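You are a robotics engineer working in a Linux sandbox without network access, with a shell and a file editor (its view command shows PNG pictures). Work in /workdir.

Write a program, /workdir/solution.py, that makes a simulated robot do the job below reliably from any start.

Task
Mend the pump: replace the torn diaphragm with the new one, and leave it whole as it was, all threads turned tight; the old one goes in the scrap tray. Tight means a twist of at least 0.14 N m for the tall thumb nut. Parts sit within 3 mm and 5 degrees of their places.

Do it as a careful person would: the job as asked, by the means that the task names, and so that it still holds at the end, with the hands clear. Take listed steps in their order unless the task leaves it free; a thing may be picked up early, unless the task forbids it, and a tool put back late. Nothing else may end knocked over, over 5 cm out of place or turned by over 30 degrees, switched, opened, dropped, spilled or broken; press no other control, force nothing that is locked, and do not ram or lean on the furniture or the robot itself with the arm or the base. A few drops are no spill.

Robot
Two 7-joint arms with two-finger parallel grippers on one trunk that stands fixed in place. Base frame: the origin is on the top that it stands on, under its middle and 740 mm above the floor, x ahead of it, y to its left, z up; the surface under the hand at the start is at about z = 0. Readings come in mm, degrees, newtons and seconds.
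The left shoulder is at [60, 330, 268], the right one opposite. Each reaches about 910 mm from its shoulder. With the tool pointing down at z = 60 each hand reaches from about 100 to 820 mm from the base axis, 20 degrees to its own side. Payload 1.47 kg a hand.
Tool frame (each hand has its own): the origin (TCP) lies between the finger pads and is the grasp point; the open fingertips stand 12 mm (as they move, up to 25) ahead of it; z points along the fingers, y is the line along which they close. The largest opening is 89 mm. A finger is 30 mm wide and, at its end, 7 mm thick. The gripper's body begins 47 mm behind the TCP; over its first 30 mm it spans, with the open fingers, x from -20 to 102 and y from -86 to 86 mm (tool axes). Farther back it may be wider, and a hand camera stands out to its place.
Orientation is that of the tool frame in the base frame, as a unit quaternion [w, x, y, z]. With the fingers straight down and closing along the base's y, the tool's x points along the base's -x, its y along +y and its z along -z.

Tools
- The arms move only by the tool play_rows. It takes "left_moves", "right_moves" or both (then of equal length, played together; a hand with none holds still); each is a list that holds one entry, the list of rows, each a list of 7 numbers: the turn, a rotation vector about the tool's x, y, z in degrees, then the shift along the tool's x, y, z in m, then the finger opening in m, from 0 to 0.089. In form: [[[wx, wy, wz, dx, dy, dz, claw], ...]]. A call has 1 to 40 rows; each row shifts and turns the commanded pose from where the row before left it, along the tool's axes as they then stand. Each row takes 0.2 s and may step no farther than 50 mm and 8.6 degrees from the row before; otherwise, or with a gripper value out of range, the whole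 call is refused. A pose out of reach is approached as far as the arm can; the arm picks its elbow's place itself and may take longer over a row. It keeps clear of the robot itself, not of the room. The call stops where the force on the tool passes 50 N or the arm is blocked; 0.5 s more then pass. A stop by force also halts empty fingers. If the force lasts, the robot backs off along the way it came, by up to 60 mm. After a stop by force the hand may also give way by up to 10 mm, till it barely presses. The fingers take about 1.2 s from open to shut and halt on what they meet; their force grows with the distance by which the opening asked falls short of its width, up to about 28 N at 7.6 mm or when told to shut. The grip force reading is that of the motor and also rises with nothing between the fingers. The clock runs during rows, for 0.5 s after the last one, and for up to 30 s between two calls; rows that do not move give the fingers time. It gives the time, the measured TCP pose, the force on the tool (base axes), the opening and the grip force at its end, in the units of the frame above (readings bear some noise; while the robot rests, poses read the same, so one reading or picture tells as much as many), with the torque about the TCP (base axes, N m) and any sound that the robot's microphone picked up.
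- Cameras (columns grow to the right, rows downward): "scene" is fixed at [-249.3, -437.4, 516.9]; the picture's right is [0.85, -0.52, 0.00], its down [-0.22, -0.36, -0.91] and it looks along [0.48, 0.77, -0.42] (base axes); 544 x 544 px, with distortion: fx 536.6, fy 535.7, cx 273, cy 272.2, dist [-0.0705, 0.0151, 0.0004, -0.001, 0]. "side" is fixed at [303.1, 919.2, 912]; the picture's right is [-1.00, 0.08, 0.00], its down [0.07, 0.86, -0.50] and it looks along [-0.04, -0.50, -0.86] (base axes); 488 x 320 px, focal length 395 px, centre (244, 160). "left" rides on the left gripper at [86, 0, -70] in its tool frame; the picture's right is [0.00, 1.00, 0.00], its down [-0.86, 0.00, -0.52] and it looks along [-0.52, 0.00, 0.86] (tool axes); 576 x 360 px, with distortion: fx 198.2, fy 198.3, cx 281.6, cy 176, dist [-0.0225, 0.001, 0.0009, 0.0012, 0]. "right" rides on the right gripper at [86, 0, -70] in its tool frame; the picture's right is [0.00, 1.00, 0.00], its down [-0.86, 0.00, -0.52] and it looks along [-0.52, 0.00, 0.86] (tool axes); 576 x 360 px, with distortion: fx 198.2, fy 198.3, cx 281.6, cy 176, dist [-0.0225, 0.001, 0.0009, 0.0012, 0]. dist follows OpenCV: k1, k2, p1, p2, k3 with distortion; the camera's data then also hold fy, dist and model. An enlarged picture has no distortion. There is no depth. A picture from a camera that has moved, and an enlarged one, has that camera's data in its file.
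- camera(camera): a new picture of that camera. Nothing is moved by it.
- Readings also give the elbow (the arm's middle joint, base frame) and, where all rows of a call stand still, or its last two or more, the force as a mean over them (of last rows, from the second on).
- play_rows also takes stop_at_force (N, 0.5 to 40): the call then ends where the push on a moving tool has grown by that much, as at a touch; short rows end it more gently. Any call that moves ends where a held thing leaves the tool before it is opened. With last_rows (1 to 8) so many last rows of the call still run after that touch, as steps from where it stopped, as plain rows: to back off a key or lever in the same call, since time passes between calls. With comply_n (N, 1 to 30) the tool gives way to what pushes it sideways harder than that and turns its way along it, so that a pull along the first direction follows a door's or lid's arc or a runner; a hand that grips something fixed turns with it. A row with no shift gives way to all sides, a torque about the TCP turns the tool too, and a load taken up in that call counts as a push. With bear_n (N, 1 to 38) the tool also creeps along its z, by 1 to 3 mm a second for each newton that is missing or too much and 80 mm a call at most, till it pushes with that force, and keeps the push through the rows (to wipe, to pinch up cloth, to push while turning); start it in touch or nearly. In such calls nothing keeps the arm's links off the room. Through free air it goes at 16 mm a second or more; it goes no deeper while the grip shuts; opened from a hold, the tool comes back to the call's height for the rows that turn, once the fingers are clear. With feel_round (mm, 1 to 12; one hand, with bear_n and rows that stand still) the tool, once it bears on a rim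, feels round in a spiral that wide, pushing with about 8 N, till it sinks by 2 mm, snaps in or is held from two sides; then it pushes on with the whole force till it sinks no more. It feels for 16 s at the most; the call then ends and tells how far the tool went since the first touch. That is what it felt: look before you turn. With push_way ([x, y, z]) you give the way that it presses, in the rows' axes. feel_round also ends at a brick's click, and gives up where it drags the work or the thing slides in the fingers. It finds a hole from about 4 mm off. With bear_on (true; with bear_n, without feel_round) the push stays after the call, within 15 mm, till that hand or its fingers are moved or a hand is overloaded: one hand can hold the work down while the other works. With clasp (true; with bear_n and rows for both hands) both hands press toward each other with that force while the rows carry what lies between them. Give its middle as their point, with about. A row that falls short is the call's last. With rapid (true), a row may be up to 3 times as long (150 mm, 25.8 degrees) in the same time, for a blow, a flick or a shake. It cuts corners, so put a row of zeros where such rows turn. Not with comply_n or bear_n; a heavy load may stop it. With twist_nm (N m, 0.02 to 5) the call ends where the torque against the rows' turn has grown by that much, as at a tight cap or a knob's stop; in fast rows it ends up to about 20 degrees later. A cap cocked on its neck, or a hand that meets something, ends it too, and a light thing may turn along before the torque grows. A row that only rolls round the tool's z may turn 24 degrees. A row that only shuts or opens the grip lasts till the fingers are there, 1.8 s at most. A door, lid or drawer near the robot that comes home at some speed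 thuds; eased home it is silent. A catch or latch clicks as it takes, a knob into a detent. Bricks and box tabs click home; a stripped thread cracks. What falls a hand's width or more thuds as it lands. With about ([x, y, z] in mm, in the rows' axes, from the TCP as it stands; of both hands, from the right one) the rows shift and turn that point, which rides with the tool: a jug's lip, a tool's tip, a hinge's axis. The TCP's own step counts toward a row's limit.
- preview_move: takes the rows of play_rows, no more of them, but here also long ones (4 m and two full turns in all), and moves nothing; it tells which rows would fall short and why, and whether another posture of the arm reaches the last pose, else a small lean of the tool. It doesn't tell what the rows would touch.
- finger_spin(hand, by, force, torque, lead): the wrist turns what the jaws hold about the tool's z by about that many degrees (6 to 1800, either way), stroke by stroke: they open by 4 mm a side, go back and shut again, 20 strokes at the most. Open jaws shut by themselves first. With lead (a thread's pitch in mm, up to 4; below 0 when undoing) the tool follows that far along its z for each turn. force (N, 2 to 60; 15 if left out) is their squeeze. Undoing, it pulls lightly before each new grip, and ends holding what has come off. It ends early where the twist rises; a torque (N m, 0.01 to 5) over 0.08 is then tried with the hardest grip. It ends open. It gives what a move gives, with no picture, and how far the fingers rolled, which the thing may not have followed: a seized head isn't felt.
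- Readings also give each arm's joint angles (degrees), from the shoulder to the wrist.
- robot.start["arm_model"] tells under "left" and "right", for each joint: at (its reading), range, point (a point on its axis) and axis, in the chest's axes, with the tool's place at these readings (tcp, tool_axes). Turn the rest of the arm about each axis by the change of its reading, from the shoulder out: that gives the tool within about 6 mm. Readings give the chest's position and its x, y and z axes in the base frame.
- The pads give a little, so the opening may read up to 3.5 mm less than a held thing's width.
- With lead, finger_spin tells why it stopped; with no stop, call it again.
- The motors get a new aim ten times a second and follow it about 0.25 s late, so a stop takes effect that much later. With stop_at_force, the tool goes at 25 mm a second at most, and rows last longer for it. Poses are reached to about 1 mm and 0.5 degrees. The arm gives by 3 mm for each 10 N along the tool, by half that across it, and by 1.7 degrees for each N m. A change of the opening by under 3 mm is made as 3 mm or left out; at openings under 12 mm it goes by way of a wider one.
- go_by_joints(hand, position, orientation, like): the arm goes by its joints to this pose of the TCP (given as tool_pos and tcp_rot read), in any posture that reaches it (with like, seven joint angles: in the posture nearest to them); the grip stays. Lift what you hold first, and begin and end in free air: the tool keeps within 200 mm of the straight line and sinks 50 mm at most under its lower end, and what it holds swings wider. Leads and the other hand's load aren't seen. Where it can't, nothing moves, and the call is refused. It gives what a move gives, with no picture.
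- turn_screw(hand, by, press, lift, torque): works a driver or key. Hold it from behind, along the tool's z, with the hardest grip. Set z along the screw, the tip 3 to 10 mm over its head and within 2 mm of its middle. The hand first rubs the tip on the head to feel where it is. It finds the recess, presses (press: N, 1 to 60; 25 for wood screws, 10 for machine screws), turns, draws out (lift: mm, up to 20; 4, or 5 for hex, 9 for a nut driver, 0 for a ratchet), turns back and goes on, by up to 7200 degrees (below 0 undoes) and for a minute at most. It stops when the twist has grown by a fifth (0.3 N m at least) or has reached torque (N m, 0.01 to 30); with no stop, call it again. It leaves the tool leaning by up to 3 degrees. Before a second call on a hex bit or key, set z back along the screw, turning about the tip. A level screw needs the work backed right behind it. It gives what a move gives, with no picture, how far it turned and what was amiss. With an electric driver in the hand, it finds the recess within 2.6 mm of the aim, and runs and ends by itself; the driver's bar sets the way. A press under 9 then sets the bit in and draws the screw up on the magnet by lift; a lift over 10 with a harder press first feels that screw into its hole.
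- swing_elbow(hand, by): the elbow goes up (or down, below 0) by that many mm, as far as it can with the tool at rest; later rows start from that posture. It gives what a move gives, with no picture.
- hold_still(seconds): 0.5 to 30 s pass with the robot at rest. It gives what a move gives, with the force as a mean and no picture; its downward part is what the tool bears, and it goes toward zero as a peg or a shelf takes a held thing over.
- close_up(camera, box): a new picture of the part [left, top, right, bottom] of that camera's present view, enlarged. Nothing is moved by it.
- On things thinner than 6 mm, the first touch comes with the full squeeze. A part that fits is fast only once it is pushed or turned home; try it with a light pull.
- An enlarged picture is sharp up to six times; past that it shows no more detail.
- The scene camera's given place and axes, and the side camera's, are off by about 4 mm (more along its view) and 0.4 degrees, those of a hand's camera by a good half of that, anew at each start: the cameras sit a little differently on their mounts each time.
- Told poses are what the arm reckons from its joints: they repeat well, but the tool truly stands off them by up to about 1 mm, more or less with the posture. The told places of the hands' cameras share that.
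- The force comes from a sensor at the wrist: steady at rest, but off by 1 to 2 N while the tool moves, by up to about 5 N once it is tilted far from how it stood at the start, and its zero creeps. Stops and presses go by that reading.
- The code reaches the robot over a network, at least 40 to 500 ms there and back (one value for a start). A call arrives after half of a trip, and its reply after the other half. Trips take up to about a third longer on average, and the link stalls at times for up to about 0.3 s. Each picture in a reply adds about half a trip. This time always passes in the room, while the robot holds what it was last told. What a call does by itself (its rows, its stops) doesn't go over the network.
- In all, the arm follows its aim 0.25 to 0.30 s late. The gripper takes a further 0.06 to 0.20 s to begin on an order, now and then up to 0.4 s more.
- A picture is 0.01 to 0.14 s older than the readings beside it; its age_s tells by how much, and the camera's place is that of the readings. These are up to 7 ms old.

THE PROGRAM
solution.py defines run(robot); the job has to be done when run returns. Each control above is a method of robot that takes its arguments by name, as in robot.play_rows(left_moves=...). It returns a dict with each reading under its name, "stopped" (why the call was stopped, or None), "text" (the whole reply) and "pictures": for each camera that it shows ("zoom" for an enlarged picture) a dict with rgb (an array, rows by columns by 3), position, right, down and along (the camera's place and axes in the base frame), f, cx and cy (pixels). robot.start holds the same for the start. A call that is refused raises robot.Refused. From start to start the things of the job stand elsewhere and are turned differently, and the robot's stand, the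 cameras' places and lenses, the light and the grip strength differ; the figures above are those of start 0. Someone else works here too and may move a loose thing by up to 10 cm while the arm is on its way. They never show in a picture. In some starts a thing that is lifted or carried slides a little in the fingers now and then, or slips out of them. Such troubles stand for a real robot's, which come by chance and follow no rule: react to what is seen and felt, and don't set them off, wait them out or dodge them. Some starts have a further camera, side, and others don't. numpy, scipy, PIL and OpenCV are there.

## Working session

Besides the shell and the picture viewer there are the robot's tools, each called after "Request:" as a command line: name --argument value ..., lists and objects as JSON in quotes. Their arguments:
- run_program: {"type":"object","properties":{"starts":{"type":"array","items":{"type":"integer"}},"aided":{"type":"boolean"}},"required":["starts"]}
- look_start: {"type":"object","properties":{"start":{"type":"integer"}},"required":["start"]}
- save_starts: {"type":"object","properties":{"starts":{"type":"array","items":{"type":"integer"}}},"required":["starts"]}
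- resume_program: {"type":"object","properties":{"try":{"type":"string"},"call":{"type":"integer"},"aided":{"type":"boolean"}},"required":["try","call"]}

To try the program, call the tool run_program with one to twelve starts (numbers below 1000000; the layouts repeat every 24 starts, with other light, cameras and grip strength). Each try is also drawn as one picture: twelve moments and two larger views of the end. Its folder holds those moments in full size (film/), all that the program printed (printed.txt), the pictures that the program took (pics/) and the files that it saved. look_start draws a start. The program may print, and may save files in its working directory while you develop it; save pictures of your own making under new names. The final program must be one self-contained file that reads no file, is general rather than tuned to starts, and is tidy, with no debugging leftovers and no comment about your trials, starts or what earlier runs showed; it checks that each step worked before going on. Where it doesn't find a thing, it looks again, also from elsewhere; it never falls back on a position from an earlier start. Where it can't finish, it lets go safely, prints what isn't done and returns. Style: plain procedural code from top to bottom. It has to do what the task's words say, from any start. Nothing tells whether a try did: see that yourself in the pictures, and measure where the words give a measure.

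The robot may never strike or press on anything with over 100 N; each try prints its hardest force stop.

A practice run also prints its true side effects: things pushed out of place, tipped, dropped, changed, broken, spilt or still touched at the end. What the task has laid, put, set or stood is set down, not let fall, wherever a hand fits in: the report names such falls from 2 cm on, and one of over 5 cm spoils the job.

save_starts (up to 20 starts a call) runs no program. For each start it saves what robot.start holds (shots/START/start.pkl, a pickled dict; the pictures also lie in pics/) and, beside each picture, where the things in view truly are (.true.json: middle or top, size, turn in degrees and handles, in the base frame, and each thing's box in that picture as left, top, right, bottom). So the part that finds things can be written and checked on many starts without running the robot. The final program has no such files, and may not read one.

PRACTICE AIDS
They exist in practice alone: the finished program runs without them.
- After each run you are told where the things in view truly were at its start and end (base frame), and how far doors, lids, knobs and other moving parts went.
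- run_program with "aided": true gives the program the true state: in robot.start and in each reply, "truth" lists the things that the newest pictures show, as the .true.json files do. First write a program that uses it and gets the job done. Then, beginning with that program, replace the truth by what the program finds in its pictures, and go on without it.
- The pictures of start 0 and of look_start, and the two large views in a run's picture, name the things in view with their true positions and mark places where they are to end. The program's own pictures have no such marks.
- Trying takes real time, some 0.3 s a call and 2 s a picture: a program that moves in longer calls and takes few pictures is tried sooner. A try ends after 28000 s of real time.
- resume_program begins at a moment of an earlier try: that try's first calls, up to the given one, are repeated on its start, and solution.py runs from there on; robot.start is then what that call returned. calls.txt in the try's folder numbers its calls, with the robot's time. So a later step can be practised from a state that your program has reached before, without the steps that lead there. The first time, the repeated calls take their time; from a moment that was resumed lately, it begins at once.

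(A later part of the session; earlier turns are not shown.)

```bash
cd /workdir && sed -n 1,420p src/d_job.py
```

```text
# ---------------------------------------------------------------- finding the things

ON_PUMP = 50


def photograph(bot, point=None, size=0, hiding=(), load=False):
    """A picture by the working hand's camera: all of its view, or the part within size of a point.

    What the hand holds is masked out, unless it is the load that is to be looked at.
    """
    if point is None:
        pic = call(bot, "camera", camera=bot.hand)["pictures"][bot.hand]
    else:
        (place, axes), lens = measured(bot), bot.robot.start["pictures"][bot.hand]
        lens = dict(lens, position=place + axes @ CAMERA_AT, axes=CAMERA_AXES @ axes.T, mount=np.zeros(6))
        frame = np.array(lens["rgb"].shape[1::-1])
        zoom = np.clip(2 * size * lens["f"] / np.linalg.norm(point[:3] - lens["position"]) / frame[1], 1 / 6, 0.85)
        half = zoom * frame / 2
        middle = np.clip(project(lens, point[:3]), half, frame - half)
        pic = call(bot, "close_up", camera=bot.hand, box=[*map(float, middle - half), *map(float, middle + half)])
        pic = pic["pictures"]["zoom"]
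    if bot.held and not load:
        part = PARTS[bot.held]
        round_it = disc(max(s.radius for s in part.shape) + 2, -4, part.shape[-1].high, None)
        hiding = [*hiding, *corners([round_it], above(here(bot), -part.grip))]
    return prepare(pic, bot.mount[bot.hand], max(reading(bot, "gripper_width"), 0), bot.tint.get(bot.hand), hiding)


def take_hand(bot, hand):
    bot.hand = hand
    bot.aim, bot.opening = measured(bot), float(np.clip(reading(bot, "gripper_width"), 0, 89))


def survey(bot):
    """Raise the hand where it stands and look all round."""
    pose = here(bot)
    pose[2] = 470
    move(bot, pose, 40)
    pose, views = polar_here(bot), []
    for roll in np.copysign(1, pose[3]) * np.array([135, 45, -45, -135]):
        by_joints(bot, np.array([*pose[:3], roll, 0]))
        views.append(photograph(bot))
    bot.tint[bot.hand] = np.median([view["table"][1:3] for view in views], 0)
    bot.views += views


def stand_aside(bot):
    """Draw the hand in over its own base, out of the other's way."""
    outward, _, _, roll, _ = polar_here(bot)
    if not by_joints(bot, np.array([outward, 150, 540, roll, 0])):
        raise Unfinished(f"the {bot.hand} arm finds no way aside")


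def pump_shape(bot):
    return PUMP + [s for name, seat in bot.fitted.items() for s in shifted(SHAPES[name], *seat)]


def pump_names(bot):
    return ["pump", *bot.fitted]


def pump_top(bot):
    return to_base(bot.at["pump"], [0, 0, 130])


def set_pump(bot, pose):
    bot.at["pump"] = pose
    for name, seat in bot.fitted.items():
        bot.at[name] = np.append(to_base(pose, seat), pose[3])


def set_fitted(bot, name, rise):
    bot.fitted[name] = np.add(PARTS[name].seat, [0.0, 0.0, rise])
    set_pump(bot, bot.at["pump"])


def off_seat(bot, name):
    """How far a part is from its place on the pump."""
    return np.linalg.norm(np.subtract(bot.fitted.get(name, np.inf), PARTS[name].seat))


def on_table(bot, points):
    """How far points lie inside the table's edge."""
    return -side_gap(TABLE[0], to_local(bot.table, points))


def spot_in_views(bot, views, solids, step, yaws=range(0, 360, 8)):
    """The likeliest pose of a shape on the table in wide views."""
    poses, scores = search(views, solids, bot.table * [1, 1, 0, 0], 780, step, yaws, edges=0)
    return best_of(poses, np.where(on_table(bot, poses[..., :3]) > 0, scores, -1))[0]


def find_table(bot):
    """The table's pose, mainly by its edges, since the floor may look alike. Both arms stand on it."""
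    poses, scores = search(bot.views, TABLE, np.array([50, 0, 0, 0]), 500, 10, np.arange(0, 180, 1.5), edges=8)
    feet = np.column_stack([list(BASES.values()), [0, 0]])
    fitting = [side_gap(TABLE[0], to_local(pose, feet)).max() < -30 for pose in poses.reshape(-1, 4)]
    return best_of(poses, np.where(fitting, scores.ravel(), -1))[0]


def find_things(bot):
    """Note roughly where the large things stand. The table's y points to its front, where the tray is."""
    bot.table = find_table(bot)
    set_pump(bot, spot_in_views(bot, bot.views, pump_shape(bot), 10))
    bot.at["tray"] = spot_in_views(bot, bot.views, TRAY, 10)
    bot.table[3] += 180 * (to_local(bot.table, bot.at["tray"][:3])[1] < 0)
    bot.at["board"] = spot_in_views(bot, bot.views, BOARD + shifted(NEW, 0, 0, BOARD[0].high), 7)
    bot.at["new diaphragm"] = bot.at["board"] + [0, 0, BOARD[0].high, 0]


def find_leaflet(bot):
    """Look from high over the back of the table for the leaflet that faces its front, so as to keep clear of it."""
    middle = to_base(bot.table, [0, -60, 470])
    spots = level_grid(middle, 6, 40, middle[2]).reshape(-1, 3)
    spots = spots[on_table(bot, spots) > 200]
    approach(bot, [rolled(bot, spot, 0, [0])[0] for spot in spots], prices=np.linalg.norm(spots - middle, axis=1))
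    survey(bot)
    pose = spot_in_views(bot, bot.views[-4:], LEAFLET, 14, bot.table[3] + np.arange(140, 221, 8))
    bot.at["leaflet"], _ = best_of(*search(bot.views, LEAFLET, pose, 60, 4, pose[3] + np.arange(-12, 13, 1.5)))


def view_from_above(bot, point, heights, shun=()):
    """Bring the camera over a point, best at the first of the heights and at a yaw well away from those to shun."""
    goals, prices = [], []
    for (rank, height), back, yaw in itertools.product(enumerate(heights), (40, 0, -60), range(0, 360, 20)):
        goals.append([*(point[:2] - back * unit(yaw)), point[2] + height, yaw, 0])
        prices.append(25 * rank + 0.4 * abs(back - 40) + 3 * max([0, *(100 - abs(wrap(yaw - old)) for old in shun)]))
    return approach(bot, goals, prices=np.array(prices)) is not None


def check_pump(bot):
    """Measure the pump's place anew from where the hand is. False if it isn't seen where it was."""
    pics, solids, slack = [photograph(bot, pump_top(bot) + [0, 0, 15], 75)], pump_shape(bot), (1.5, 1.5, 0.5, 0.7)
    fits = [refine(pics, solids, bot.at["pump"], slack)]
    if fits[0][2] < 0.68:
        fits.append(refine(pics, solids, locate(pics, solids, bot.at["pump"], 15, 10)[0], slack))
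    pose, _, share = max(fits, key=lambda fit: fit[2])
    if share > 0.55:
        set_pump(bot, pose)
    return share > 0.55


def calibrate(bot):
    """Work out how the camera sits on the hand, from views of the pump at several yaws."""
    for least in (0.75, 0.7, 0.6):
        find(bot, "pump")
        pics, yaws = [], []
        for _ in range(4):
            if pics:
                view_from_above(bot, pump_top(bot), (120, 170), yaws[1:] or yaws)
            pics.append(photograph(bot, pump_top(bot), 80))
            bot.views.append(photograph(bot))
            yaws.append(here(bot)[3])
        pose, mount, share = fit_mount(pics, pump_shape(bot), bot.at["pump"])
        if share > least:
            bot.mount[bot.hand] = mount
            return set_pump(bot, pose)
    raise Unfinished("the pump doesn't look as it should")


def see_pump(bot, guess, span):
    pic = photograph(bot, to_base(guess, [0, 0, 130]), span + 40)
    pose, score = locate([pic], pump_shape(bot), guess, span, 40 if span < 150 else 180)
    if score > 0.3:
        set_pump(bot, pose)
    return score > 0.3


def see(bot, name, guess, span):
    """Look from where the hand is for a loose thing within a span of a guess, and note where it is."""
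    if name == "pump":
        return see_pump(bot, guess, span)
    others = [other for other in ("pump", *PARTS) if other not in (name, bot.held, *bot.astray)]
    pieces = [piece for other in others for piece in corners(SHAPES[other], bot.at[other])]
    pic = photograph(bot, guess[:3] + [0, 0, 10], span + 53, [p for p in pieces if p[:, 2].max() > guess[2] + 2])
    near_board = name in PARTS and np.linalg.norm(guess[:2] - bot.at["board"][:2]) < span + 150
    turn = 0 if "diaphragm" in name else 20 if span < 30 else 180
    fits = []
    for height in {guess[2]} if guess[2] > ON_PUMP else {guess[2], 0, near_board * BOARD[0].high}:
        start = np.array([*guess[:2], height, guess[3]])
        fit = locate_nut(pic, start, span) if name in NUTS else (*locate([pic], SHAPES[name], start, span, turn), UPRIGHT)
        fits.append((*fit, height))
    pose, score, tilt, height = max(fits, key=lambda fit: fit[1])
    if score < (0.66 if name in NUTS else 0.45 if name in PARTS else 0.25):
        return False
    bot.at[name], bot.tilt[name] = np.array([*pose[:2], height, pose[3]]), tilt
    bot.astray.discard(name)
    return True


def see_on_pump(bot, name):
    """Look from where the hand is for a part that has slipped onto the pump: into its place, short of it or beside it."""
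    part, pump = PARTS[name], bot.at["pump"]
    pic = photograph(bot, pump_top(bot) + [0, 0, 15], 75)
    on_studs = STUD_TOP - part.seat[2]
    fits = []
    for rise in (LOOSE,) if name in NUTS else (0, 5) if part.yaws is None else (0, on_studs / 2, on_studs):
        start = np.append(to_base(pump, np.add(part.seat, [0, 0, rise])), pump[3])
        fits.append((*locate([pic], part.shape, start, 20 if rise and name not in NUTS else 4, 10 * bool(part.yaws)), rise))
    pose, score, rise = max(fits, key=lambda fit: fit[1])
    if score < 0.5:
        return name in NUTS and see(bot, name, pump + [0, 0, part.seat[2], 0], 45)
    bot.astray.discard(name)
    bot.tilt[name] = UPRIGHT
    set_fitted(bot, name, rise)
    if np.linalg.norm(pose[:2] - bot.at[name][:2]) > 2.2:
        bot.fitted[name][:2] = to_local(pump, pose[:3])[:2]
        set_pump(bot, pump)
    return True


def look_round(bot, name, last):
    """Look from high up at all of the table that the arm can work on, the places near the last one first."""
    spots = level_grid(last, 5, 200, 0).reshape(-1, 3)
    for spot in sorted(spots[on_table(bot, spots) > -50], key=lambda spot: np.linalg.norm(spot - last[:3])):
        outward = spot[:2] - BASES[bot.hand]
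        distance = np.linalg.norm(outward)
        if 150 < distance < 650:
            lookout = np.append(BASES[bot.hand] + outward * min(1, 330 / distance), 390)
            approach(bot, rolled(bot, lookout, 0, (-110, -80, 80, 110)))
            if see(bot, name, np.append(spot, 0), 160 if name == "pump" else 120):
                return True
    return False


def look_for(bot, name):
    """Look for a thing that may not be where it was: near there from several sides, then all over the table."""
    last, top = bot.at[name] * [1, 1, 0, 1], np.array([0, 0, 130 if name == "pump" else 0])
    near_pump = name in PARTS and np.linalg.norm(last[:2] - pump_top(bot)[:2]) < 130
    yaws = []
    for _ in range(3 * near_pump):
        view_from_above(bot, pump_top(bot), (100, 140), yaws)
        yaws.append(here(bot)[3])
        if see_on_pump(bot, name):
            return True
    yaws = []
    beside_pump = [np.array([*to_base(bot.at["pump"], [x, y, 0])[:2], 0, 0]) for x in (10, -130) for y in (-100, 100)]
    for spot, span in [(last, 110), (last, 180), (last, 250), *[(spot, 90) for spot in beside_pump if name in NUTS]]:
        view_from_above(bot, spot[:3] + top, (180, 220, 130), yaws[-2:])
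        yaws.append(here(bot)[3])
        if see(bot, name, spot, span):
            return True
    return look_round(bot, name, last)


def find(bot, name):
    if not look_for(bot, name):
        raise Unfinished(f"the {name} isn't found")


# ---------------------------------------------------------------- handling the parts

LEAN = 12
TRIES = 12


def seat_lean(bot, name):
    """The hand's lean at a part's seat: outward where that lies close under the arm's shoulder."""
    point = to_base(bot.at["pump"], np.add(PARTS[name].seat, [0, 0, PARTS[name].grip - 5]))
    cramped = np.linalg.norm(point[:2] - BASES[bot.hand]) < 148 or not forearm(bot, pinch(point, 0))[1]
    return LEAN * cramped


def pump_grips(bot, name, seat, yaws=None):
    """Hand poses that hold a part at a place on the pump; if no yaws against the pump are given, at all that fit."""
    part, pump, lean = PARTS[name], bot.at["pump"], seat_lean(bot, name)
    if yaws is None:
        yaws = TOWARD_STUDS if lean and "diaphragm" in name else part.pump_yaws
    return np.array([pinch(to_base(pump, np.add(seat, [0, 0, part.grip])), pump[3] + yaw, lean) for yaw in yaws])


def outward_prices(bot, goals):
    """A leaning hand does best with the wrist outermost."""
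    return 2 * np.abs(polar(bot, goals)[:, 3]) * (goals[:, 4] > 0)


def can_tip(tilt, yaw, lean):
    """Whether a fallen nut can be tipped toward upright when it is gripped at this yaw against its own and this lean."""
    return lean > 0 and (tilt == UPSIDE_DOWN or tilt == LYING and abs(wrap(yaw)) < 90)


def grips(bot, name):
    """The hand poses that grip a part where it is, and their prices: best are those that suit its seat too."""
    part, pose, tilt = PARTS[name], bot.at[name], bot.tilt.get(name)
    if name in bot.fitted:
        goals = pump_grips(bot, name, bot.fitted[name])
        return goals, outward_prices(bot, goals)
    yaws = np.array((0, 180) if tilt == LYING else part.yaws or range(0, 360, 15))
    prices = np.zeros(len(yaws))
    if part.yaws:
        there = pump_grips(bot, name, part.seat, yaws)
        prices = 8 * np.maximum(20 - clearance(bot, there, pump_names(bot)), 0) \
            + 8 * np.maximum(np.abs(polar(bot, there)[:, 3]) - 120, 0) \
            + sum(400 * (np.abs(wrap(yaws - yaw)) < 10) for other, yaw in bot.unsuited if other == name)
    choices, suited = list(itertools.product(zip(yaws, prices), (0, LEAN, -LEAN, 2 * LEAN))), seat_lean(bot, name)
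    goals = np.array([pinch(pose[:3] + [0, 0, part.grip], pose[3] + yaw, lean) for (yaw, _), lean in choices])
    return goals, np.array([-2000 - 5 * lean if can_tip(tilt, yaw, lean) else price + (1000 + 5 * abs(lean)) * (lean != suited)
                            for (yaw, price), lean in choices])


def rough_grips(bot, name):
    """Hand poses, with prices, that take hold of an awkwardly lying part somehow, only to bring it into the open."""
    pose = bot.at[name]
    height = FINGER_TIP + 1 if PARTS[name].wide > 2 * SHAPES[name][0].radius else PARTS[name].grip
    choices = np.array(list(itertools.product(range(0, 360, 15), range(-4 * LEAN, 3 * LEAN + 1, LEAN), (0, -8, 8))))
    goals = [pinch(pose[:3] + [*(aside * unit(pose[3] + yaw)), height], pose[3] + yaw, lean) for yaw, lean, aside in choices]
    return np.array(goals), np.abs(unit(2 * choices[:, 0])[:, 1]) * 20 + np.abs(choices[:, 1:]) @ [1.5, 4]


def reach_for(bot, name, grips_of, hover):
    """Go over a part and look at it once more from there. Gives the hand's pose for the grip, or None.

    If it doesn't show from there, it will do that it has just been found in the same place from elsewhere.
    """
    rough, unmoved = grips_of == rough_grips, False
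    for _ in range(TRIES):
        goals, prices = grips_of(bot, name)
        skip = pump_names(bot) if name in bot.fitted else [name, "board", "tray"]
        goal = approach(bot, goals, hover, skip, prices, rough)
        if goal is None and rough:
            goal = approach(bot, goals, hover, [*skip, *(set(PARTS) - set(bot.fitted))], prices, rough)
        if goal is None:
            return None
        straighten(bot)
        tilt, place = bot.tilt.get(name), bot.at[name][:3]
        if not (check_pump(bot) if name in bot.fitted else see(bot, name, bot.at[name], 12) or unmoved):
            find(bot, "pump" if name in bot.fitted else name)
            unmoved = np.linalg.norm(bot.at[name][:3] - place) < 8
            continue
        changes = grips_of(bot, name)[0] - goal
        changes[:, 3] = wrap(changes[:, 3])
        change = changes[np.all(goals == goal, 1)][0] if rough else min(changes, key=np.linalg.norm)
        change[3] *= not rough
        if np.linalg.norm(change) < 25 and (rough or bot.tilt.get(name) == tilt):
            return goal + change
    return None


def pick_up(bot, name):
    """Grip a part and lift it straight up till it is clear. Gives whether the hand then holds it.

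    A loose part that the proper grip has failed on is taken roughly the next time.
    """
    part, seated = PARTS[name], name in bot.fitted
    rough = name in bot.awkward and not seated
    hover, opening = 55 if not seated else 30 if name in NUTS else 70, part.wide if rough else part.opening
    set_jaws(bot, opening)
    goal = reach_for(bot, name, rough_grips if rough else grips, hover)
    if goal is None and (rough or seated):
        raise Unfinished(f"the hand can't get at the {name}")
    if goal is None or seated != (name in bot.fitted):
        bot.awkward.add(name)
        return False
    move(bot, above(goal, hover if rough else max(hover - 20, 30)))
    if lower(bot, goal, 5) < goal[2] + (25 if rough else 6):
        set_jaws(bot, 0)
    width = reading(bot, "gripper_width")
    if not (0.6 * part.width < width < opening - 2 if rough else abs(width - part.width) < 3):
        bot.fitted.pop(name, None)
        bot.astray.add(name)
        bot.awkward ^= {name}
    elif name in NUTS and seated and lower(bot, above(goal, 9), 5) < goal[2] + 7:
        move(bot, goal, 4)
        set_fitted(bot, name, LOOSE - 2)
    else:
        bot.held, bot.held_yaw, bot.held_lean = name, goal[3] - bot.at[name][3], goal[4]
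        bot.held_well = not rough and not bot.tilt.get(name) and goal[4] == seat_lean(bot, name)
        bot.tips = not rough and can_tip(bot.tilt.get(name), bot.held_yaw, goal[4])
        bot.awkward.discard(name)
        bot.fitted.pop(name, None)
        move(bot, above(goal, STUD_TOP + 8 + most_slide(part) - bot.at[name][2] if seated else 30), 10)
        return bot.held is not None
    set_jaws(bot, opening)
    move(bot, above(goal, hover))
    return False


def free_spots(bot, name):
    """Places for a part on the bare table, the handiest first, each with its price."""
    pump = bot.at["pump"]
    reach = max(np.hypot(s.x, s.y) + s.radius for s in SHAPES[name])
    grid = level_grid(pump, 40, 12, 0)
    bare = np.max([paint_map([view], "table", grid) for view in bot.views], 0)
    bare = cv2.erode(cv2.blur(np.float32(bare), (2, 2)), np.ones((2 * int(reach / 12) + 3,) * 2))
    room = np.minimum(gap(TRUNK, grid + [0, 0, 5]), on_table(bot, grid) - 30)
    for other, pose in bot.at.items():
        if other != name:
            room = np.minimum(room, np.min([side_gap(s, to_local(pose, grid)) for s in SHAPES[other]], 0))
    distance = np.linalg.norm(grid[..., :2] - BASES[bot.hand], axis=-1)
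    price = np.linalg.norm(grid - pump[:3], axis=-1) + 200 * np.maximum(0.6 - bare, 0) \
        + 2 * np.maximum(reach + 60 - room, 0) + 1.5 * np.maximum(290 - distance, 0)
    price += sum(200 * (np.linalg.norm(grid - spot, axis=-1) < 100) for other, spot in bot.parked if other == name)
    price[(room < reach + 32) | (distance < 230) | (distance > 600)] = np.inf
    spots = []
    while price.min() < np.inf:
        spots.append((grid.reshape(-1, 3)[price.argmin()], price.min()))
        price[np.linalg.norm(grid - spots[-1][0], axis=-1) < 35] = np.inf
    return spots


def let_go(bot, rise):
    """Open the jaws on a part that stands, and rise."""
    name, bot.held = bot.held, None
    bot.fallen.discard(name)
    set_jaws(bot, max(PARTS[name].opening, reading(bot, "gripper_width") + 8))
    move(bot, above(here(bot), rise), 15)


def set_down(bot, goal, height):
    """Lower the held part to a surface at about this height. If it is felt to stand, leave it there and look at it."""
    name = bot.held
    move(bot, above(goal, 30))
    if bot.held and lower(bot, above(goal, -10)) < goal[2] - 7:
        move(bot, above(goal, 30))
    elif bot.held:
        place = goal[:2] - FINGER_TIP * unit(goal[4])[1] * unit(goal[3])
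        bot.at[name] = np.array([*place, height, goal[3] - bot.held_yaw])
        let_go(bot, 55)
```

```bash
cd /workdir && sed -n 420,739p src/d_job.py; cat src/z_debug.py
```

```text
        let_go(bot, 55)
        if not see(bot, name, bot.at[name], 12 if bot.held_well else 30):
            bot.astray.add(name)


def parking_poses(bot):
    """Hand poses, with prices, that put the held part on the table where it can be gripped properly afterwards.

    A fallen nut is tipped onto its foot, or else laid so that it can be.
    """
    name, lying, goals, prices = bot.held, bot.tilt.get(bot.held) == LYING, [], []
    ways = [(roll, bot.held_lean, 2 * abs(wrap(roll - bot.held_yaw)) * lying) for roll in range(-135, 136, 30)]
    if bot.tips:
        ways = [(roll, bot.held_lean - LYING + short, 10 * short + 5 * abs(roll))
                for roll in (0, -20, 20) for short in (0, 5, 10)] + [(*way[:2], 2000 + way[2]) for way in ways]
    for (spot, price), (roll, lean, extra) in itertools.product(free_spots(bot, name), ways):
        goals += rolled(bot, spot + [0, 0, PARTS[name].grip], lean, [roll])
        cramped = max(400 - np.linalg.norm(spot[:2] - BASES[bot.hand]), 0) * (lean < -2 * LEAN)
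        prices.append(price + extra + 5 * cramped)
    goals = np.reshape(goals, (-1, 5))
    proper = goals * [1, 1, 0, 1, 0] + [0, 0, PARTS[name].grip + 2, 0, seat_lean(bot, name)]
    return goals, prices + 20 * np.maximum(10 - clearance(bot, proper), 0) * (not bot.held_well)


def park(bot):
    """Put the held part on the table, best not where it has been put before."""
    name = bot.held
    for _ in range(5):
        goals, prices = parking_poses(bot)
        goal = approach(bot, goals, 30, prices=prices) if len(goals) else None
        if goal is not None:
            bot.parked.append((name, goal[:3] * [1, 1, 0]))
            set_down(bot, goal, 0)
        if not bot.held:
            return
    raise Unfinished(f"there is no place to put the {name}")


def held_offset(bot):
    """How the held part has shifted and turned in the jaws, as far as that is clearly seen."""
    part, place, yaw = PARTS[bot.held], reading(bot, "tool_pos"), here(bot)[3]
    meant = np.append(place - pinch(np.array([0, 0, part.grip]), yaw, bot.held_lean)[:3], yaw - bot.held_yaw)
    pic = photograph(bot, place - [0, 0, 20], 60 if part.yaws else 30, load=True)
    slack = (2, 2, 3, 2) if part.yaws else (0.2, 0.2, 3, 0)
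    fits = [refine([pic], part.shape, meant - [0, 0, slide, 0], slack) for slide in np.arange(0, most_slide(part), 4)]
    pose, _, share = max(fits, key=lambda fit: fit[2])
    return np.append(pose - meant, 0) * (share > 0.5)


def insert(bot):
    """Put the held part in its place on the pump, feeling for the studs if it lands on them.

    It is let go only if it has gone down to the height of its seat, or a nut to the start of its thread.
    """
    name, part = bot.held, PARTS[bot.held]
    rise = LOOSE if name in NUTS else 0
    seat = np.add(part.seat, [0, 0, rise])
    on_studs = STUD_TOP - seat[2]
    hover = on_studs + most_slide(part) + 9
    for _ in range(3):
        goals = pump_grips(bot, name, seat, [bot.held_yaw] if part.yaws else None)
        goal = approach(bot, goals, hover, pump_names(bot), outward_prices(bot, goals), squeeze=True)
        if bot.held and goal is None:
            bot.unsuited.append((name, bot.held_yaw))
        if not bot.held or goal is None:
            return
        yaw = goal[3] - bot.at["pump"][3]
        if check_pump(bot):
            break
        find(bot, "pump")
    else:
        return
    goal = pump_grips(bot, name, seat, [yaw])[0]
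    if bot.held and "diaphragm" not in name:
        goal -= held_offset(bot)
    move(bot, above(goal, on_studs + 12), 8)
    for force in (4, 8, 12):
        short = lower(bot, above(goal, -3), force) - goal[2] if bot.held else 0
        if bot.held and (abs(short - on_studs) < 3.5 or "diaphragm" in name and 3.5 <= short < 7):
            play(bot, [[0] * 7] * 2, bear_n=5 if name in NUTS else 8, feel_round=4, push_way=downward(bot).tolist())
            bot.aim = measured(bot)
            goal[[0, 1, 3]] = here(bot)[[0, 1, 3]]
            short = here(bot)[2] - goal[2]
        if short < 3.5:
            break
    if bot.held and short < 3.5:
        set_fitted(bot, name, rise)
        let_go(bot, 30 if name in NUTS else 70)
    else:
        move(bot, above(goal, hover), 10)


# ---------------------------------------------------------------- the thumb nuts

TURN_GRIP = 39.5
TURN_OPENING = 32


def turning_grips(bot, name):
    point = bot.at[name][:3] + [0, 0, TURN_GRIP]
    goals = np.array(rolled(bot, point)) + [0, 0, 0, 0, seat_lean(bot, name)]
    return goals, outward_prices(bot, goals)


def roll_rows(bot, angle, opening, rise=0, step=24):
    """Rows that turn the hand about the upright, anticlockwise as seen from above, while it rises."""
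    up = -downward(bot)
    count = max(int(np.ceil(abs(angle) / (min(step, 8) if up[0] else step))), 1)
    totals = np.linspace(0, 1, count + 1)[:, None] * np.append(angle * up, rise * up)
    return [[*row, opening / 1000] for row in (np.diff(totals.round(1), axis=0) / np.repeat([1, 1000], 3)).tolist()]


def stroke_rows(bot, angle):
    """Grip a nut, turn it along its thread of 1 mm pitch, let go and turn back."""
    return roll_rows(bot, 0, 0) + roll_rows(bot, angle, 0, angle / 360) \
        + roll_rows(bot, 0, TURN_OPENING) + roll_rows(bot, -angle, TURN_OPENING)


def straddle(bot, name, direction):
    """Set the open jaws about a nut's head and wind them back. Gives the angles of a stroke and of the winding."""
    set_jaws(bot, TURN_OPENING)
    for _ in range(3):
        goal = reach_for(bot, name, turning_grips, 24)
        if goal is None:
            raise Unfinished(f"the hand can't get at the {name}")
        move(bot, above(goal, 18))
        if lower(bot, goal, 5) < goal[2] + 2:
            break
        move(bot, above(goal, 24))
    else:
        raise Unfinished(f"the jaws don't get round the {name}")
    free = {}
    for way in (-1, 1):
        poses = goal + np.outer(way * np.arange(8, 81 if goal[4] else 300, 8), [0, 0, 0, 1, 0])
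        rolls = polar_here(bot)[3] + poses[:, 3] - goal[3]
        clear = np.cumprod((clearance(bot, poses, pump_names(bot)) > -12) & (np.abs(rolls) < 150)).sum()
        reached = in_reach(bot, poses[:clear])[0] if clear else 0
        free[way] = 8 * (reached if reached == clear and not goal[4] else max(reached - 3, 0))
    stroke = min(free[-1] + free[1], 240)
    if stroke < 16:
        raise Unfinished(f"there is no room to turn the {name}")
    back = np.clip(stroke / 2 + direction * polar_here(bot)[3], stroke - free[direction], free[-direction])
    play(bot, roll_rows(bot, -direction * back, TURN_OPENING))
    return direction * stroke, -direction * back


def withdraw(bot, wound):
    """Take the open jaws off a nut the way they came."""
    play(bot, roll_rows(bot, -wound, TURN_OPENING))
    move(bot, above(here(bot), 20))


def turn_back(bot, start):
    """Open the jaws where a stroke has stopped and go back to its start, a polar pose."""
    play(bot, roll_rows(bot, 0, TURN_OPENING) + roll_rows(bot, start[3] - polar_here(bot)[3], TURN_OPENING))
    move(bot, unpolar(bot, start))


def make_stroke(bot, start, angle, **options):
    """Make a stroke from a polar pose, which then follows the thread. Gives the angle that the nut was turned."""
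    stopped = play(bot, stroke_rows(bot, angle), **options)
    turned = polar_here(bot)[3] - start[3] if stopped else angle
    start[2] = max(start[2] + turned / 360, PARTS[NUTS[0]].seat[2] + TURN_GRIP)
    if stopped:
        turn_back(bot, start)
    elif np.linalg.norm(bot.aim[0] - unpolar(bot, start)[:3]) > 0.3:
        move(bot, unpolar(bot, start))
    return turned


def unscrew(bot, name):
    """Turn a nut back till it should sit loose on its stud."""
    stroke, wound = straddle(bot, name, 1)
    start, rise = polar_here(bot), off_seat(bot, name)
    for _ in range(int(3600 / stroke)):
        if rise < LOOSE + 0.6:
            rise += make_stroke(bot, start, stroke) / 360
    withdraw(bot, wound)
    set_fitted(bot, name, LOOSE)


def tighten(bot, stroke):
    """Turn a seated nut on slowly till the jaws nearly slip. Gives whether the twist needed was felt."""
    start = polar_here(bot)
    for twist in (0.2, 0.17, 0.15):
        stopped = play(bot, roll_rows(bot, 0, 0) + roll_rows(bot, max(stroke, -48), 0, step=2), twist_nm=twist)
        on_axis = np.linalg.norm(here(bot)[:2] - unpolar(bot, start)[:2]) < 2.5
        turn_back(bot, start)
        if stopped and "torque" in stopped and on_axis:
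            return True
    return False


def fasten(bot, name):
    """Run a nut down its stud and turn it tight. If it binds early it is backed off; if never, it is looked for."""
    stroke, wound = straddle(bot, name, -1)
    start, rise, tight = polar_here(bot), off_seat(bot, name), False
    for _ in range(int(-4000 / stroke)):
        if not tight:
            turned = make_stroke(bot, start, stroke, twist_nm=0.1)
            rise += turned / 360
            tight = turned != stroke and tighten(bot, stroke)
    withdraw(bot, wound)
    set_fitted(bot, name, 0)
    if not tight:
        del bot.fitted[name]
        bot.astray.add(name)
    elif rise > 1:
        unscrew(bot, name)


# ---------------------------------------------------------------- the job

def get_ready(bot):
    """Find the things, pick the arm that is nearer to the pump and put the other out of the way."""
    for hand in BASES:
        take_hand(bot, hand)
        survey(bot)
    find_things(bot)
    near, far = sorted(BASES, key=lambda hand: np.linalg.norm(BASES[hand] - bot.at["pump"][:2]))
    take_hand(bot, far)
    stand_aside(bot)
    take_hand(bot, near)
    find_leaflet(bot)
    calibrate(bot)
    find(bot, "new diaphragm")
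    find(bot, "tray")


def take_off(bot, name):
    """Take a part off the pump and put it on the table. A nut that isn't found is looked for again when it is needed."""
    for _ in range(TRIES):
        if name in bot.astray and name in NUTS and not look_for(bot, name):
            return
        if name in bot.astray:
            find(bot, name)
        if bot.at[name][2] < ON_PUMP:
            return
        if name in NUTS and off_seat(bot, name) < LOOSE:
            unscrew(bot, name)
        if pick_up(bot, name):
            park(bot)
    raise Unfinished(f"the {name} doesn't come off")


def scrap(bot, name):
    """Take a part out of the pump and lay it in the tray."""
    floor = TRAY[0].high
    for _ in range(TRIES):
        if name in bot.astray:
            find(bot, name)
        if not bot.held and not pick_up(bot, name):
            continue
        tray, goals, prices = bot.at["tray"], [], []
        for x, y, lean in itertools.product((0, -18, 18), (0, -10, 10), (0, 6, 12, 18)):
            goals += rolled(bot, to_base(tray, [x, y, floor + PARTS[name].grip]), lean)
            prices += [2 * np.hypot(x, y) + 20 * abs(lean - bot.held_lean)] * (len(goals) - len(prices))
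        goal = approach(bot, goals, 55, ["tray"], np.array(prices))
        if bot.held and (goal is None or not see(bot, "tray", tray, 130)):
            find(bot, "tray")
        elif bot.held and np.linalg.norm(bot.at["tray"][:2] - tray[:2]) < 10:
            set_down(bot, goal, floor)
            if not bot.held and name not in bot.astray:
                return
    raise Unfinished(f"the {name} doesn't get into the tray")


def put_on(bot, name):
    """Put a part in its place on the pump; a nut is turned tight. What is gripped askew is first put down anew."""
    for _ in range(TRIES):
        if name in bot.astray:
            find(bot, name)
        if off_seat(bot, name) < 1 and name not in bot.fallen:
            return
        if name in NUTS and name not in bot.fallen and off_seat(bot, name) < LOOSE + 1:
            fasten(bot, name)
        elif pick_up(bot, name) and bot.held_well:
            insert(bot)
        if bot.held:
            park(bot)
    raise Unfinished(f"the {name} doesn't go into its place")


def leave_off(bot):
    """Put down what the hand holds and take the hand clear."""
    try:
        if bot.held:
            park(bot)
    except (Unfinished, bot.robot.Refused):
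        if lower(bot, above(here(bot), -here(bot)[2])) > 10 and bot.held:
            let_go(bot, 55)
    if "pump" in bot.at:
        view_from_above(bot, pump_top(bot), (200, 150))


def run(robot):
    bot = SimpleNamespace(robot=robot, reply=robot.start, views=[], tint={}, at={}, tilt={}, held=None,
                          astray=set(), fallen=set(), awkward=set(), unsuited=[], parked=[],
                          mount={hand: np.zeros(6) for hand in BASES},
                          fitted={name: part.seat for name, part in PARTS.items() if name != "new diaphragm"})
    steps = [*[(take_off, name, "take off") for name in (*NUTS, "pump head", "valve plate")],
             (scrap, "torn diaphragm", "scrap"),
             *[(put_on, name, "fit") for name in ("new diaphragm", "valve plate", "pump head", *NUTS)]]
    can_wait = [(scrap, "torn diaphragm"), *[(put_on, name) for name in NUTS]]
    try:
        get_ready(bot)
        while steps:
            step, name, _ = steps[0]
            try:
                step(bot, name)
            except Unfinished:
                if bot.held or "torn diaphragm" in bot.fitted or (step, name) not in can_wait:
                    raise
                can_wait.remove((step, name))
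                steps.append(steps[0])
            steps.pop(0)
        print("The pump is mended and the torn diaphragm lies in the scrap tray.")
    except (Unfinished, robot.Refused) as reason:
        print(f"Stopped: {reason}. Not done:", ", ".join(f"{verb} the {name}" for _, name, verb in steps))
    leave_off(bot)


# ==== debug wrappers (development only)
import time as _t, traceback as _tb, pickle as _pk
np.set_printoptions(suppress=True, precision=2, linewidth=200)
_B = {}
def _log(*a):
    with open('log.txt', 'a') as f: print(f"{_B['bot'].reply['time']:6.1f}" if 'bot' in _B else '', '  ' * _B.get('d', 0), *a, file=f)
def _short(x):
    if isinstance(x, np.ndarray): return str(x.round(2)) if x.size < 8 else f'<{x.shape}>'
    if isinstance(x, (float, np.floating)): return f'{x:.2f}'
    if isinstance(x, tuple) and len(x) < 4: return '(' + ', '.join(_short(y) for y in x) + ')'
    if isinstance(x, (str, int, bool, np.bool_, np.integer, type(None))): return str(x)[:170]
    return '.'
def _wrap(name, enter=False):
    f = globals()[name]
    def g(*a, **k):
        if a and isinstance(a[0], SimpleNamespace): _B['bot'] = a[0]
        if enter: _log('>', name, *[_short(x) for x in a[1:] if _short(x) != '.'])
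        _B['d'] = _B.get('d', 0) + 1; t = _t.process_time()
        try: r = f(*a, **k)
        finally: _B['d'] -= 1
        if not (name in ('refine', 'locate') and _B.get('inloc')): _log(name, *[_short(x) for x in a[1:] if _short(x) != '.' and not enter], '->', _short(r if name != 'refine' or 'mount_slack' in k else r[::2]), f'cpu{_t.process_time() - t:.1f}' if _t.process_time() - t > 1 else '')
        return r
    globals()[name] = g
_locate0 = locate
def locate(*a):
    old = _B.get('inloc'); _B['inloc'] = True
    try: return _locate0(*a)
    finally: _B['inloc'] = old
for _n in ('get_ready', 'take_off', 'scrap', 'put_on', 'look_for', 'fasten', 'unscrew', 'insert', 'pick_up', 'park'): _wrap(_n, True)
for _n in ('locate', 'refine', 'approach', 'lower', 'straddle', 'tighten', 'see_on_pump', 'held_offset', 'spot_in_views', 'fit_mount', 'locate_nut'): _wrap(_n)
_straighten0 = straighten
def straighten(bot):
    a = reading(bot, 'joint angles')[2]; _straighten0(bot)
    if abs(a) > 20: _log('STRAIGHT', round(a), '->', reading(bot, 'joint angles').round())
_approach0 = approach
def approach(bot, *a, **k):
    r = _approach0(bot, *a, **k)
    if r is None:
        _B['k'] = _B.get('k', 0) + 1
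        if _B['k'] < 4: _pk.dump(({n: v for n, v in vars(bot).items() if n not in ('robot', 'views', 'picture', 'reply')}, {n: v for n, v in bot.reply.items() if n != 'pictures'}, a, k), open(f"fail{_B['k']}.pkl", 'wb'))
    return r
_photograph0 = photograph
def photograph(bot, *a, **k):
    pic = _photograph0(bot, *a, **k)
    import sys as _s
    _B.setdefault('meta', []).append(dict(by=_s._getframe(1).f_code.co_name, time=bot.reply['time'], at=dict(bot.at), fitted=dict(bot.fitted), held=bot.held, mount=pic['mount'], tint=bot.tint.get(bot.hand), width=float(reading(bot, 'gripper_width')), hand=here(bot), position=pic['position'], f=pic['f']))
    _pk.dump(_B['meta'], open('meta.pkl', 'wb'))
    return pic
_fit_mount0 = fit_mount
def fit_mount(*a):
    _B['inloc'] = True
    try: return _fit_mount0(*a)
    finally: _B['inloc'] = False
_call0 = call
def call(bot, tool, **k):
    _B['bot'] = bot; _B['n'] = _B.get('n', 0) + 1
    name = bot.held; r = _call0(bot, tool, **k)
    if name and not bot.held: _log('LOST', name, reading(bot, 'tool_pos'))
    if tool == 'preview_move' and 'short' in r['text']: _log('PREVIEW', len(k[bot.hand + '_moves'][0]), re.sub(r'(, \d+)+ ', '.. ', r['text'][r['text'].find('row'):])[:150].replace('\n', ' '))
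    if r.get('stopped'): _log('STOP', r['stopped'][11:90], reading(bot, 'tool_pos'), 'F', reading(bot, 'ft_force'), 'T', reading(bot, 'torque')[2], 'w', reading(bot, 'gripper_width'))
    if 'heard' in r['text']: _log('HEARD', r['text'][r['text'].find('heard'):][:40].replace('\n', ' '))
    if tool in ('close_up', 'camera'):
        tr = [(t['name'][:9], t['centre'], t['yaw'], t['tilt']) for t in r.get('truth', []) if 'centre' in t]
        new = [t for t in tr if t not in _B.setdefault('tr', [])]; _B['tr'] += new
        _log('pic call', _B['n'], 'at', reading(bot, 'tool_pos'), 'roll %.0f' % polar_here(bot)[3], 'elb %.0f' % ((reading(bot, 'elbow')[:2] - BASES[bot.hand]) @ unit(polar(bot, here(bot))[0] + 90)), *(['TRUTH', new] if new else []))
    return r
_make_stroke0 = make_stroke
def make_stroke(bot, start, angle, **k):
    r = _make_stroke0(bot, start, angle, **k); _B['turned'] = _B.get('turned', 0) + r
    _B['dev'] = max(_B.get('dev', 0), np.linalg.norm(reading(bot, 'tool_pos') - unpolar(bot, start)[:3])); return r
_withdraw0 = withdraw
def withdraw(bot, *a):
    _log('TURNED', round(_B.pop('turned', 0) / 360, 2), 'dev', round(_B.pop('dev', 0), 1), 'J', reading(bot, 'joint angles').round()); _withdraw0(bot, *a)
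_play0 = play
def play(bot, rows, **k):
    r = _play0(bot, rows, **k)
    if r == SHORT and 'bear_n' not in k: _log('SHORT', reading(bot, 'tool_pos'), bot.reply['text'][:200].replace('\n', ' '))
    return r
_run0 = run
def run(robot):
    try: _run0(robot)
    except Exception: _log(_tb.format_exc()); raise
    _log('END cpu', round(_t.process_time()))
```

```bash
cd /workdir && cat src/a_shapes.py; cat pl.py; cat lg.sh; cat side.py; ls; ls runs 2>/dev/null | tail
```

```text
"""Replace the diaphragm of the vacuum pump.

Lengths are in mm and angles in degrees, in the base frame. The pose of a thing
is [x, y, z, yaw] of the middle of its underside. The pose of a hand is
[x, y, z, yaw, lean] of the TCP: fingers down, the camera's side toward yaw,
and the wrist leaning that way by lean.
"""
import itertools
import re
from collections import namedtuple
from types import SimpleNamespace

import cv2
import numpy as np
from scipy.optimize import least_squares
from scipy.spatial.transform import Rotation


# ---------------------------------------------------------------- shapes

Solid = namedtuple("Solid", "x y half_x half_y radius low high paint sharp")


def unit(angle):
    return np.stack([np.cos(np.radians(angle)), np.sin(np.radians(angle))], -1)


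def wrap(angle):
    return (angle + 180) % 360 - 180


def bearing(vector):
    return np.degrees(np.arctan2(vector[..., 1], vector[..., 0]))


def spin(yaw):
    c, s = unit(yaw)
    return np.array([[c, -s, 0], [s, c, 0], [0, 0, 1]])


def to_base(pose, points):
    return np.asarray(points, float) @ spin(pose[3]).T + pose[:3]


def to_local(pose, points):
    return (np.asarray(points, float) - pose[:3]) @ spin(pose[3])


def disc(radius, low, high, paint, at=(0, 0), sharp=True):
    return Solid(*at, 0, 0, radius, low, high, paint, sharp)


def block(length, width, low, high, paint, at=(0, 0), sharp=True):
    return Solid(*at, length / 2, width / 2, 0, low, high, paint, sharp)


def shifted(solids, x, y, z):
    return [s._replace(x=s.x + x, y=s.y + y, low=s.low + z, high=s.high + z) for s in solids]


def side_gap(solid, points):
    x = np.abs(points[..., 0] - solid.x) - solid.half_x
    y = np.abs(points[..., 1] - solid.y) - solid.half_y
    return np.hypot(np.maximum(x, 0), np.maximum(y, 0)) + np.minimum(np.maximum(x, y), 0) - solid.radius


def gap(solids, points):
    """Distance from each point to the nearest solid, below zero inside. Flat marks don't count."""
    least = np.full(points.shape[:-1], np.inf)
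    for s in solids:
        if s.high > s.low:
            side, up = side_gap(s, points), np.maximum(s.low - points[..., 2], points[..., 2] - s.high)
            outside = np.hypot(np.maximum(side, 0), np.maximum(up, 0))
            least = np.minimum(least, outside + np.minimum(np.maximum(side, up), 0))
    return least


def outline(solid, height, spacing):
    """Points round a solid at one height, and the bearings of their outward normals."""
    if solid.radius:
        normals = np.linspace(0, 360, int(np.clip(6.3 * solid.radius / spacing, 12, 72)), endpoint=False)
        points = solid.radius * unit(normals)
    else:
        half, points, normals = np.array([solid.half_x, solid.half_y]), [], []
        for normal in (0, 90, 180, 270):
            count = int(np.clip(2 * np.abs(unit(normal + 90)) @ half / spacing, 2, 14))
            points += [half * (unit(normal) + k * unit(normal + 90)) for k in np.linspace(-0.8, 0.8, count)]
            normals += [normal] * count
    return np.column_stack([np.add(points, [solid.x, solid.y]), np.full(len(points), height)]), np.array(normals)


def corners(solids, pose):
    """For each solid, points round its foot and its top."""
    return [to_base(pose, np.vstack([outline(s, z, 8)[0] for z in (s.low, s.high)])) for s in solids]


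STUDS = 39.2 * unit(np.array([90, 205, 335]))
STUD_TOP = 155
LOOSE = 6
UPRIGHT, LYING, UPSIDE_DOWN = 0, 76, 180
MARK = (0, -44.8)

PUMP = [block(230, 110, 0, 8, "dark", (-60, 0)),
        block(92, 92, 8, 90, "case", sharp=False),
        block(98, 82, 8, 76, "blue", (-96, 0), sharp=False),
        block(98, 56, 76, 90, "blue", (-96, 0), sharp=False),
        block(24, 76, 8, 90, "dark", (-157, 0), sharp=False),
        block(43, 43, 90, 112, "dark", (-86, 0), sharp=False),
        disc(48, 90, 105, "metal"),
        disc(29.5, 105, 105, "metal"),
        *[disc(2.9, 105, STUD_TOP, None, at) for at in STUDS]]
PLATE = [disc(48, 0, 16, "metal"),
         *[disc(3.8, 16, 16, None, at) for at in STUDS],
         block(6, 6.4, 16, 16, "red", MARK),
         block(38, 16, 16, 27, "brass"),
         *[disc(5.2, 27, 27, "dark", (x, 0)) for x in (-10, 10)]]
HEAD = [disc(48, 0, 20, "metal"),
        *[disc(3.8, 20, 20, None, at) for at in STUDS],
        block(6, 6.4, 20, 20, "red", MARK),
        *[disc(4, 6, 14, "brass", r * unit(25), sharp=False) for r in (53, 59, 65)],
        disc(12.6, 21, 35, "dark")]
NUT = [disc(6.7, 0, 16.5, "dark"), disc(10.8, 16.5, 26, "dark"), disc(3.4, 26, 26, "dark")]
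NEW = [disc(28, 0, 4.5, "dark"), disc(10.6, 4.5, 14.5, "metal")]
TORN = [disc(28, 0, 4.5, "worn"), disc(10.6, 4.5, 14.5, "metal")]
TABLE = [block(1360, 800, 0, 0, "table")]
BOARD = [block(100, 100, 0, 18, "wood")]
TRAY = [block(130, 110, 0, 4, "red", sharp=False),
        *[block(130, 3, 4, 25, "red", (0, y)) for y in (-53.5, 53.5)],
        *[block(3, 110, 4, 25, "red", (x, 0)) for x in (-63.5, 63.5)]]
LEAFLET = [block(420, 193, 0, 3, None),
           *[block(420, 156 - 0.566 * z, z, z + 33, "print", (0, 0.283 * z - 18), False) for z in range(3, 232, 33)],
           block(420, 3, 262, 265, None, (0, 54)),
           *[block(30, 30, z, z, "plain", (x, 0.566 * z - 96), False) for z in (69, 135, 201) for x in (-245, 245)],
           block(400, 12, 300, 300, "plain", (0, 74), False)]

# A part's place on the pump; the TCP's height over its underside; the jaws' opening before the grip, in it,
# and before a rough grip; the hand's yaws against the part that grip it, and those that fit between the studs.
Part = namedtuple("Part", "shape seat grip opening width wide yaws pump_yaws")
TOWARD_STUDS = (90, 212, 328)
BETWEEN_STUDS = (*TOWARD_STUDS, 270, 32, 148)
NUTS = ("first nut", "second nut", "third nut")
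PARTS = {
    "torn diaphragm": Part(TORN, (0, 0, 100), 31, 30, 15.5, 72, None, BETWEEN_STUDS),
    "new diaphragm": Part(NEW, (0, 0, 100), 31, 30, 15.5, 38, None, BETWEEN_STUDS),
    "valve plate": Part(PLATE, (0, 0, 105), 41.5, 25, 16, 52, (0, 180), (0, 180)),
    "pump head": Part(HEAD, (0, 0, 121), 46.5, 38, 26, 46, range(0, 360, 30), range(0, 360, 30)),
    **{name: Part(NUT, (*at, 141), 26, 31, 21.6, 38, None, bearing(at) + np.array([-25, 0, 25, 155, 180, 205]))
       for name, at in zip(NUTS, STUDS)},
}
SHAPES = {"pump": PUMP, "tray": TRAY, "board": BOARD, "leaflet": LEAFLET,
          **{name: part.shape for name, part in PARTS.items()}}
import sys,json,glob,time,os,pickle
sys.path.insert(0,'dev')
import vis
from mont import tile
exec(''.join(open(f'src/{f}.py').read() for f in ('a_shapes','b_vision','c_motion','d_job')))
np.set_printoptions(suppress=True,precision=1,linewidth=200)
def loadp(f,opening=89,mount=np.zeros(6),tint=None): return prepare(vis.loadpic(f),mount,opening,tint)
def views_of(d,n=8):
    fs=sorted((f for f in glob.glob(d+'/pics/*.png') if ('left' in f[-9:] or 'right' in f[-10:]) and '/000_' not in f),key=lambda f:int(os.path.basename(f).split('_')[0]))[:n]
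    return [loadp(f) for f in fs]
def failed(path):
    v,reply,a,k=pickle.load(open(path,'rb'))
    return SimpleNamespace(**v,reply=reply),a,k
def pics_of(d):
    M=pickle.load(open(d+'/meta.pkl','rb'))
    fs=sorted((f for f in glob.glob(d+'/pics/*.png') if '/000_' not in f),key=lambda f:int(os.path.basename(f).split('_')[0]))
    return list(zip(fs,M))
#!/bin/sh
# lg.sh RUN START FROM TO [grep -v pattern]
awk -v a=$3 -v b=$4 '$1+0>=a && $1+0<=b' runs/$1_start$2/log.txt | grep -v "${5:-zzzz}" | sed 's/  */ /g; s/\[ /[/g; s/the force on the tool changed by as much as was asked[^[]*/touch /; s/(left hand): //; s/(right hand): //' | cut -c1-${W:-210}
# side.py RUN : how far things other than the parts moved, by the TRUTH lines
import sys,re,glob,ast,numpy as np
for d in sorted(glob.glob(f'runs/{sys.argv[1]}_start*')):
    L=open(d+'/log.txt').read(); out=[]
    for key in ('pump leaf','vacuum pu','spares bo','scrap tra'):
        T=re.findall(r"\('%s', (\[[^\]]*\]), ([-\d.]+)"%key,L)
        if T:
            a=np.array([[*ast.literal_eval(p)[:2],float(y)] for p,y in T]); e=a[-1]-a[0]; e[2]=(e[2]+180)%360-180
            if np.abs(e).max()>1.5: out.append(f'{key} {e}')
    n=lambda p:len(re.findall(p,L))
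    print(d[5:],int(d.split('start')[1])%24,'lost',n(' LOST '),'blocked',n('blocked|passed its'),'short',n(' SHORT '),'unscrew',n('> unscrew'),'fasten',n('> fasten'),'insert',n('> insert'),'look',n('> look_for'),*out)
__pycache__
build.sh
dev
drop.sh
drops.py
ed.py
final.py
lay.py
lg.sh
mont.py
mounts.json
pics
pl.py
runs
shots
show.py
side.py
solution.py
src
src_v1
src_v2
src_v3
src_v4
src_v5
start0
summ.py
t1.py
t10.py
t11.py
t12.py
t2.py
t3.py
t4.py
t5.py
t6.py
t7.py
t8.py
t9.py
tables.json
truth24.json
truth24.py
vt.py
028_start2475
028_start2477
028_start2482
028_start2483
028_start2484
028_start2485
028_start2487
028_start2488
028_start2489
028_start2492
```

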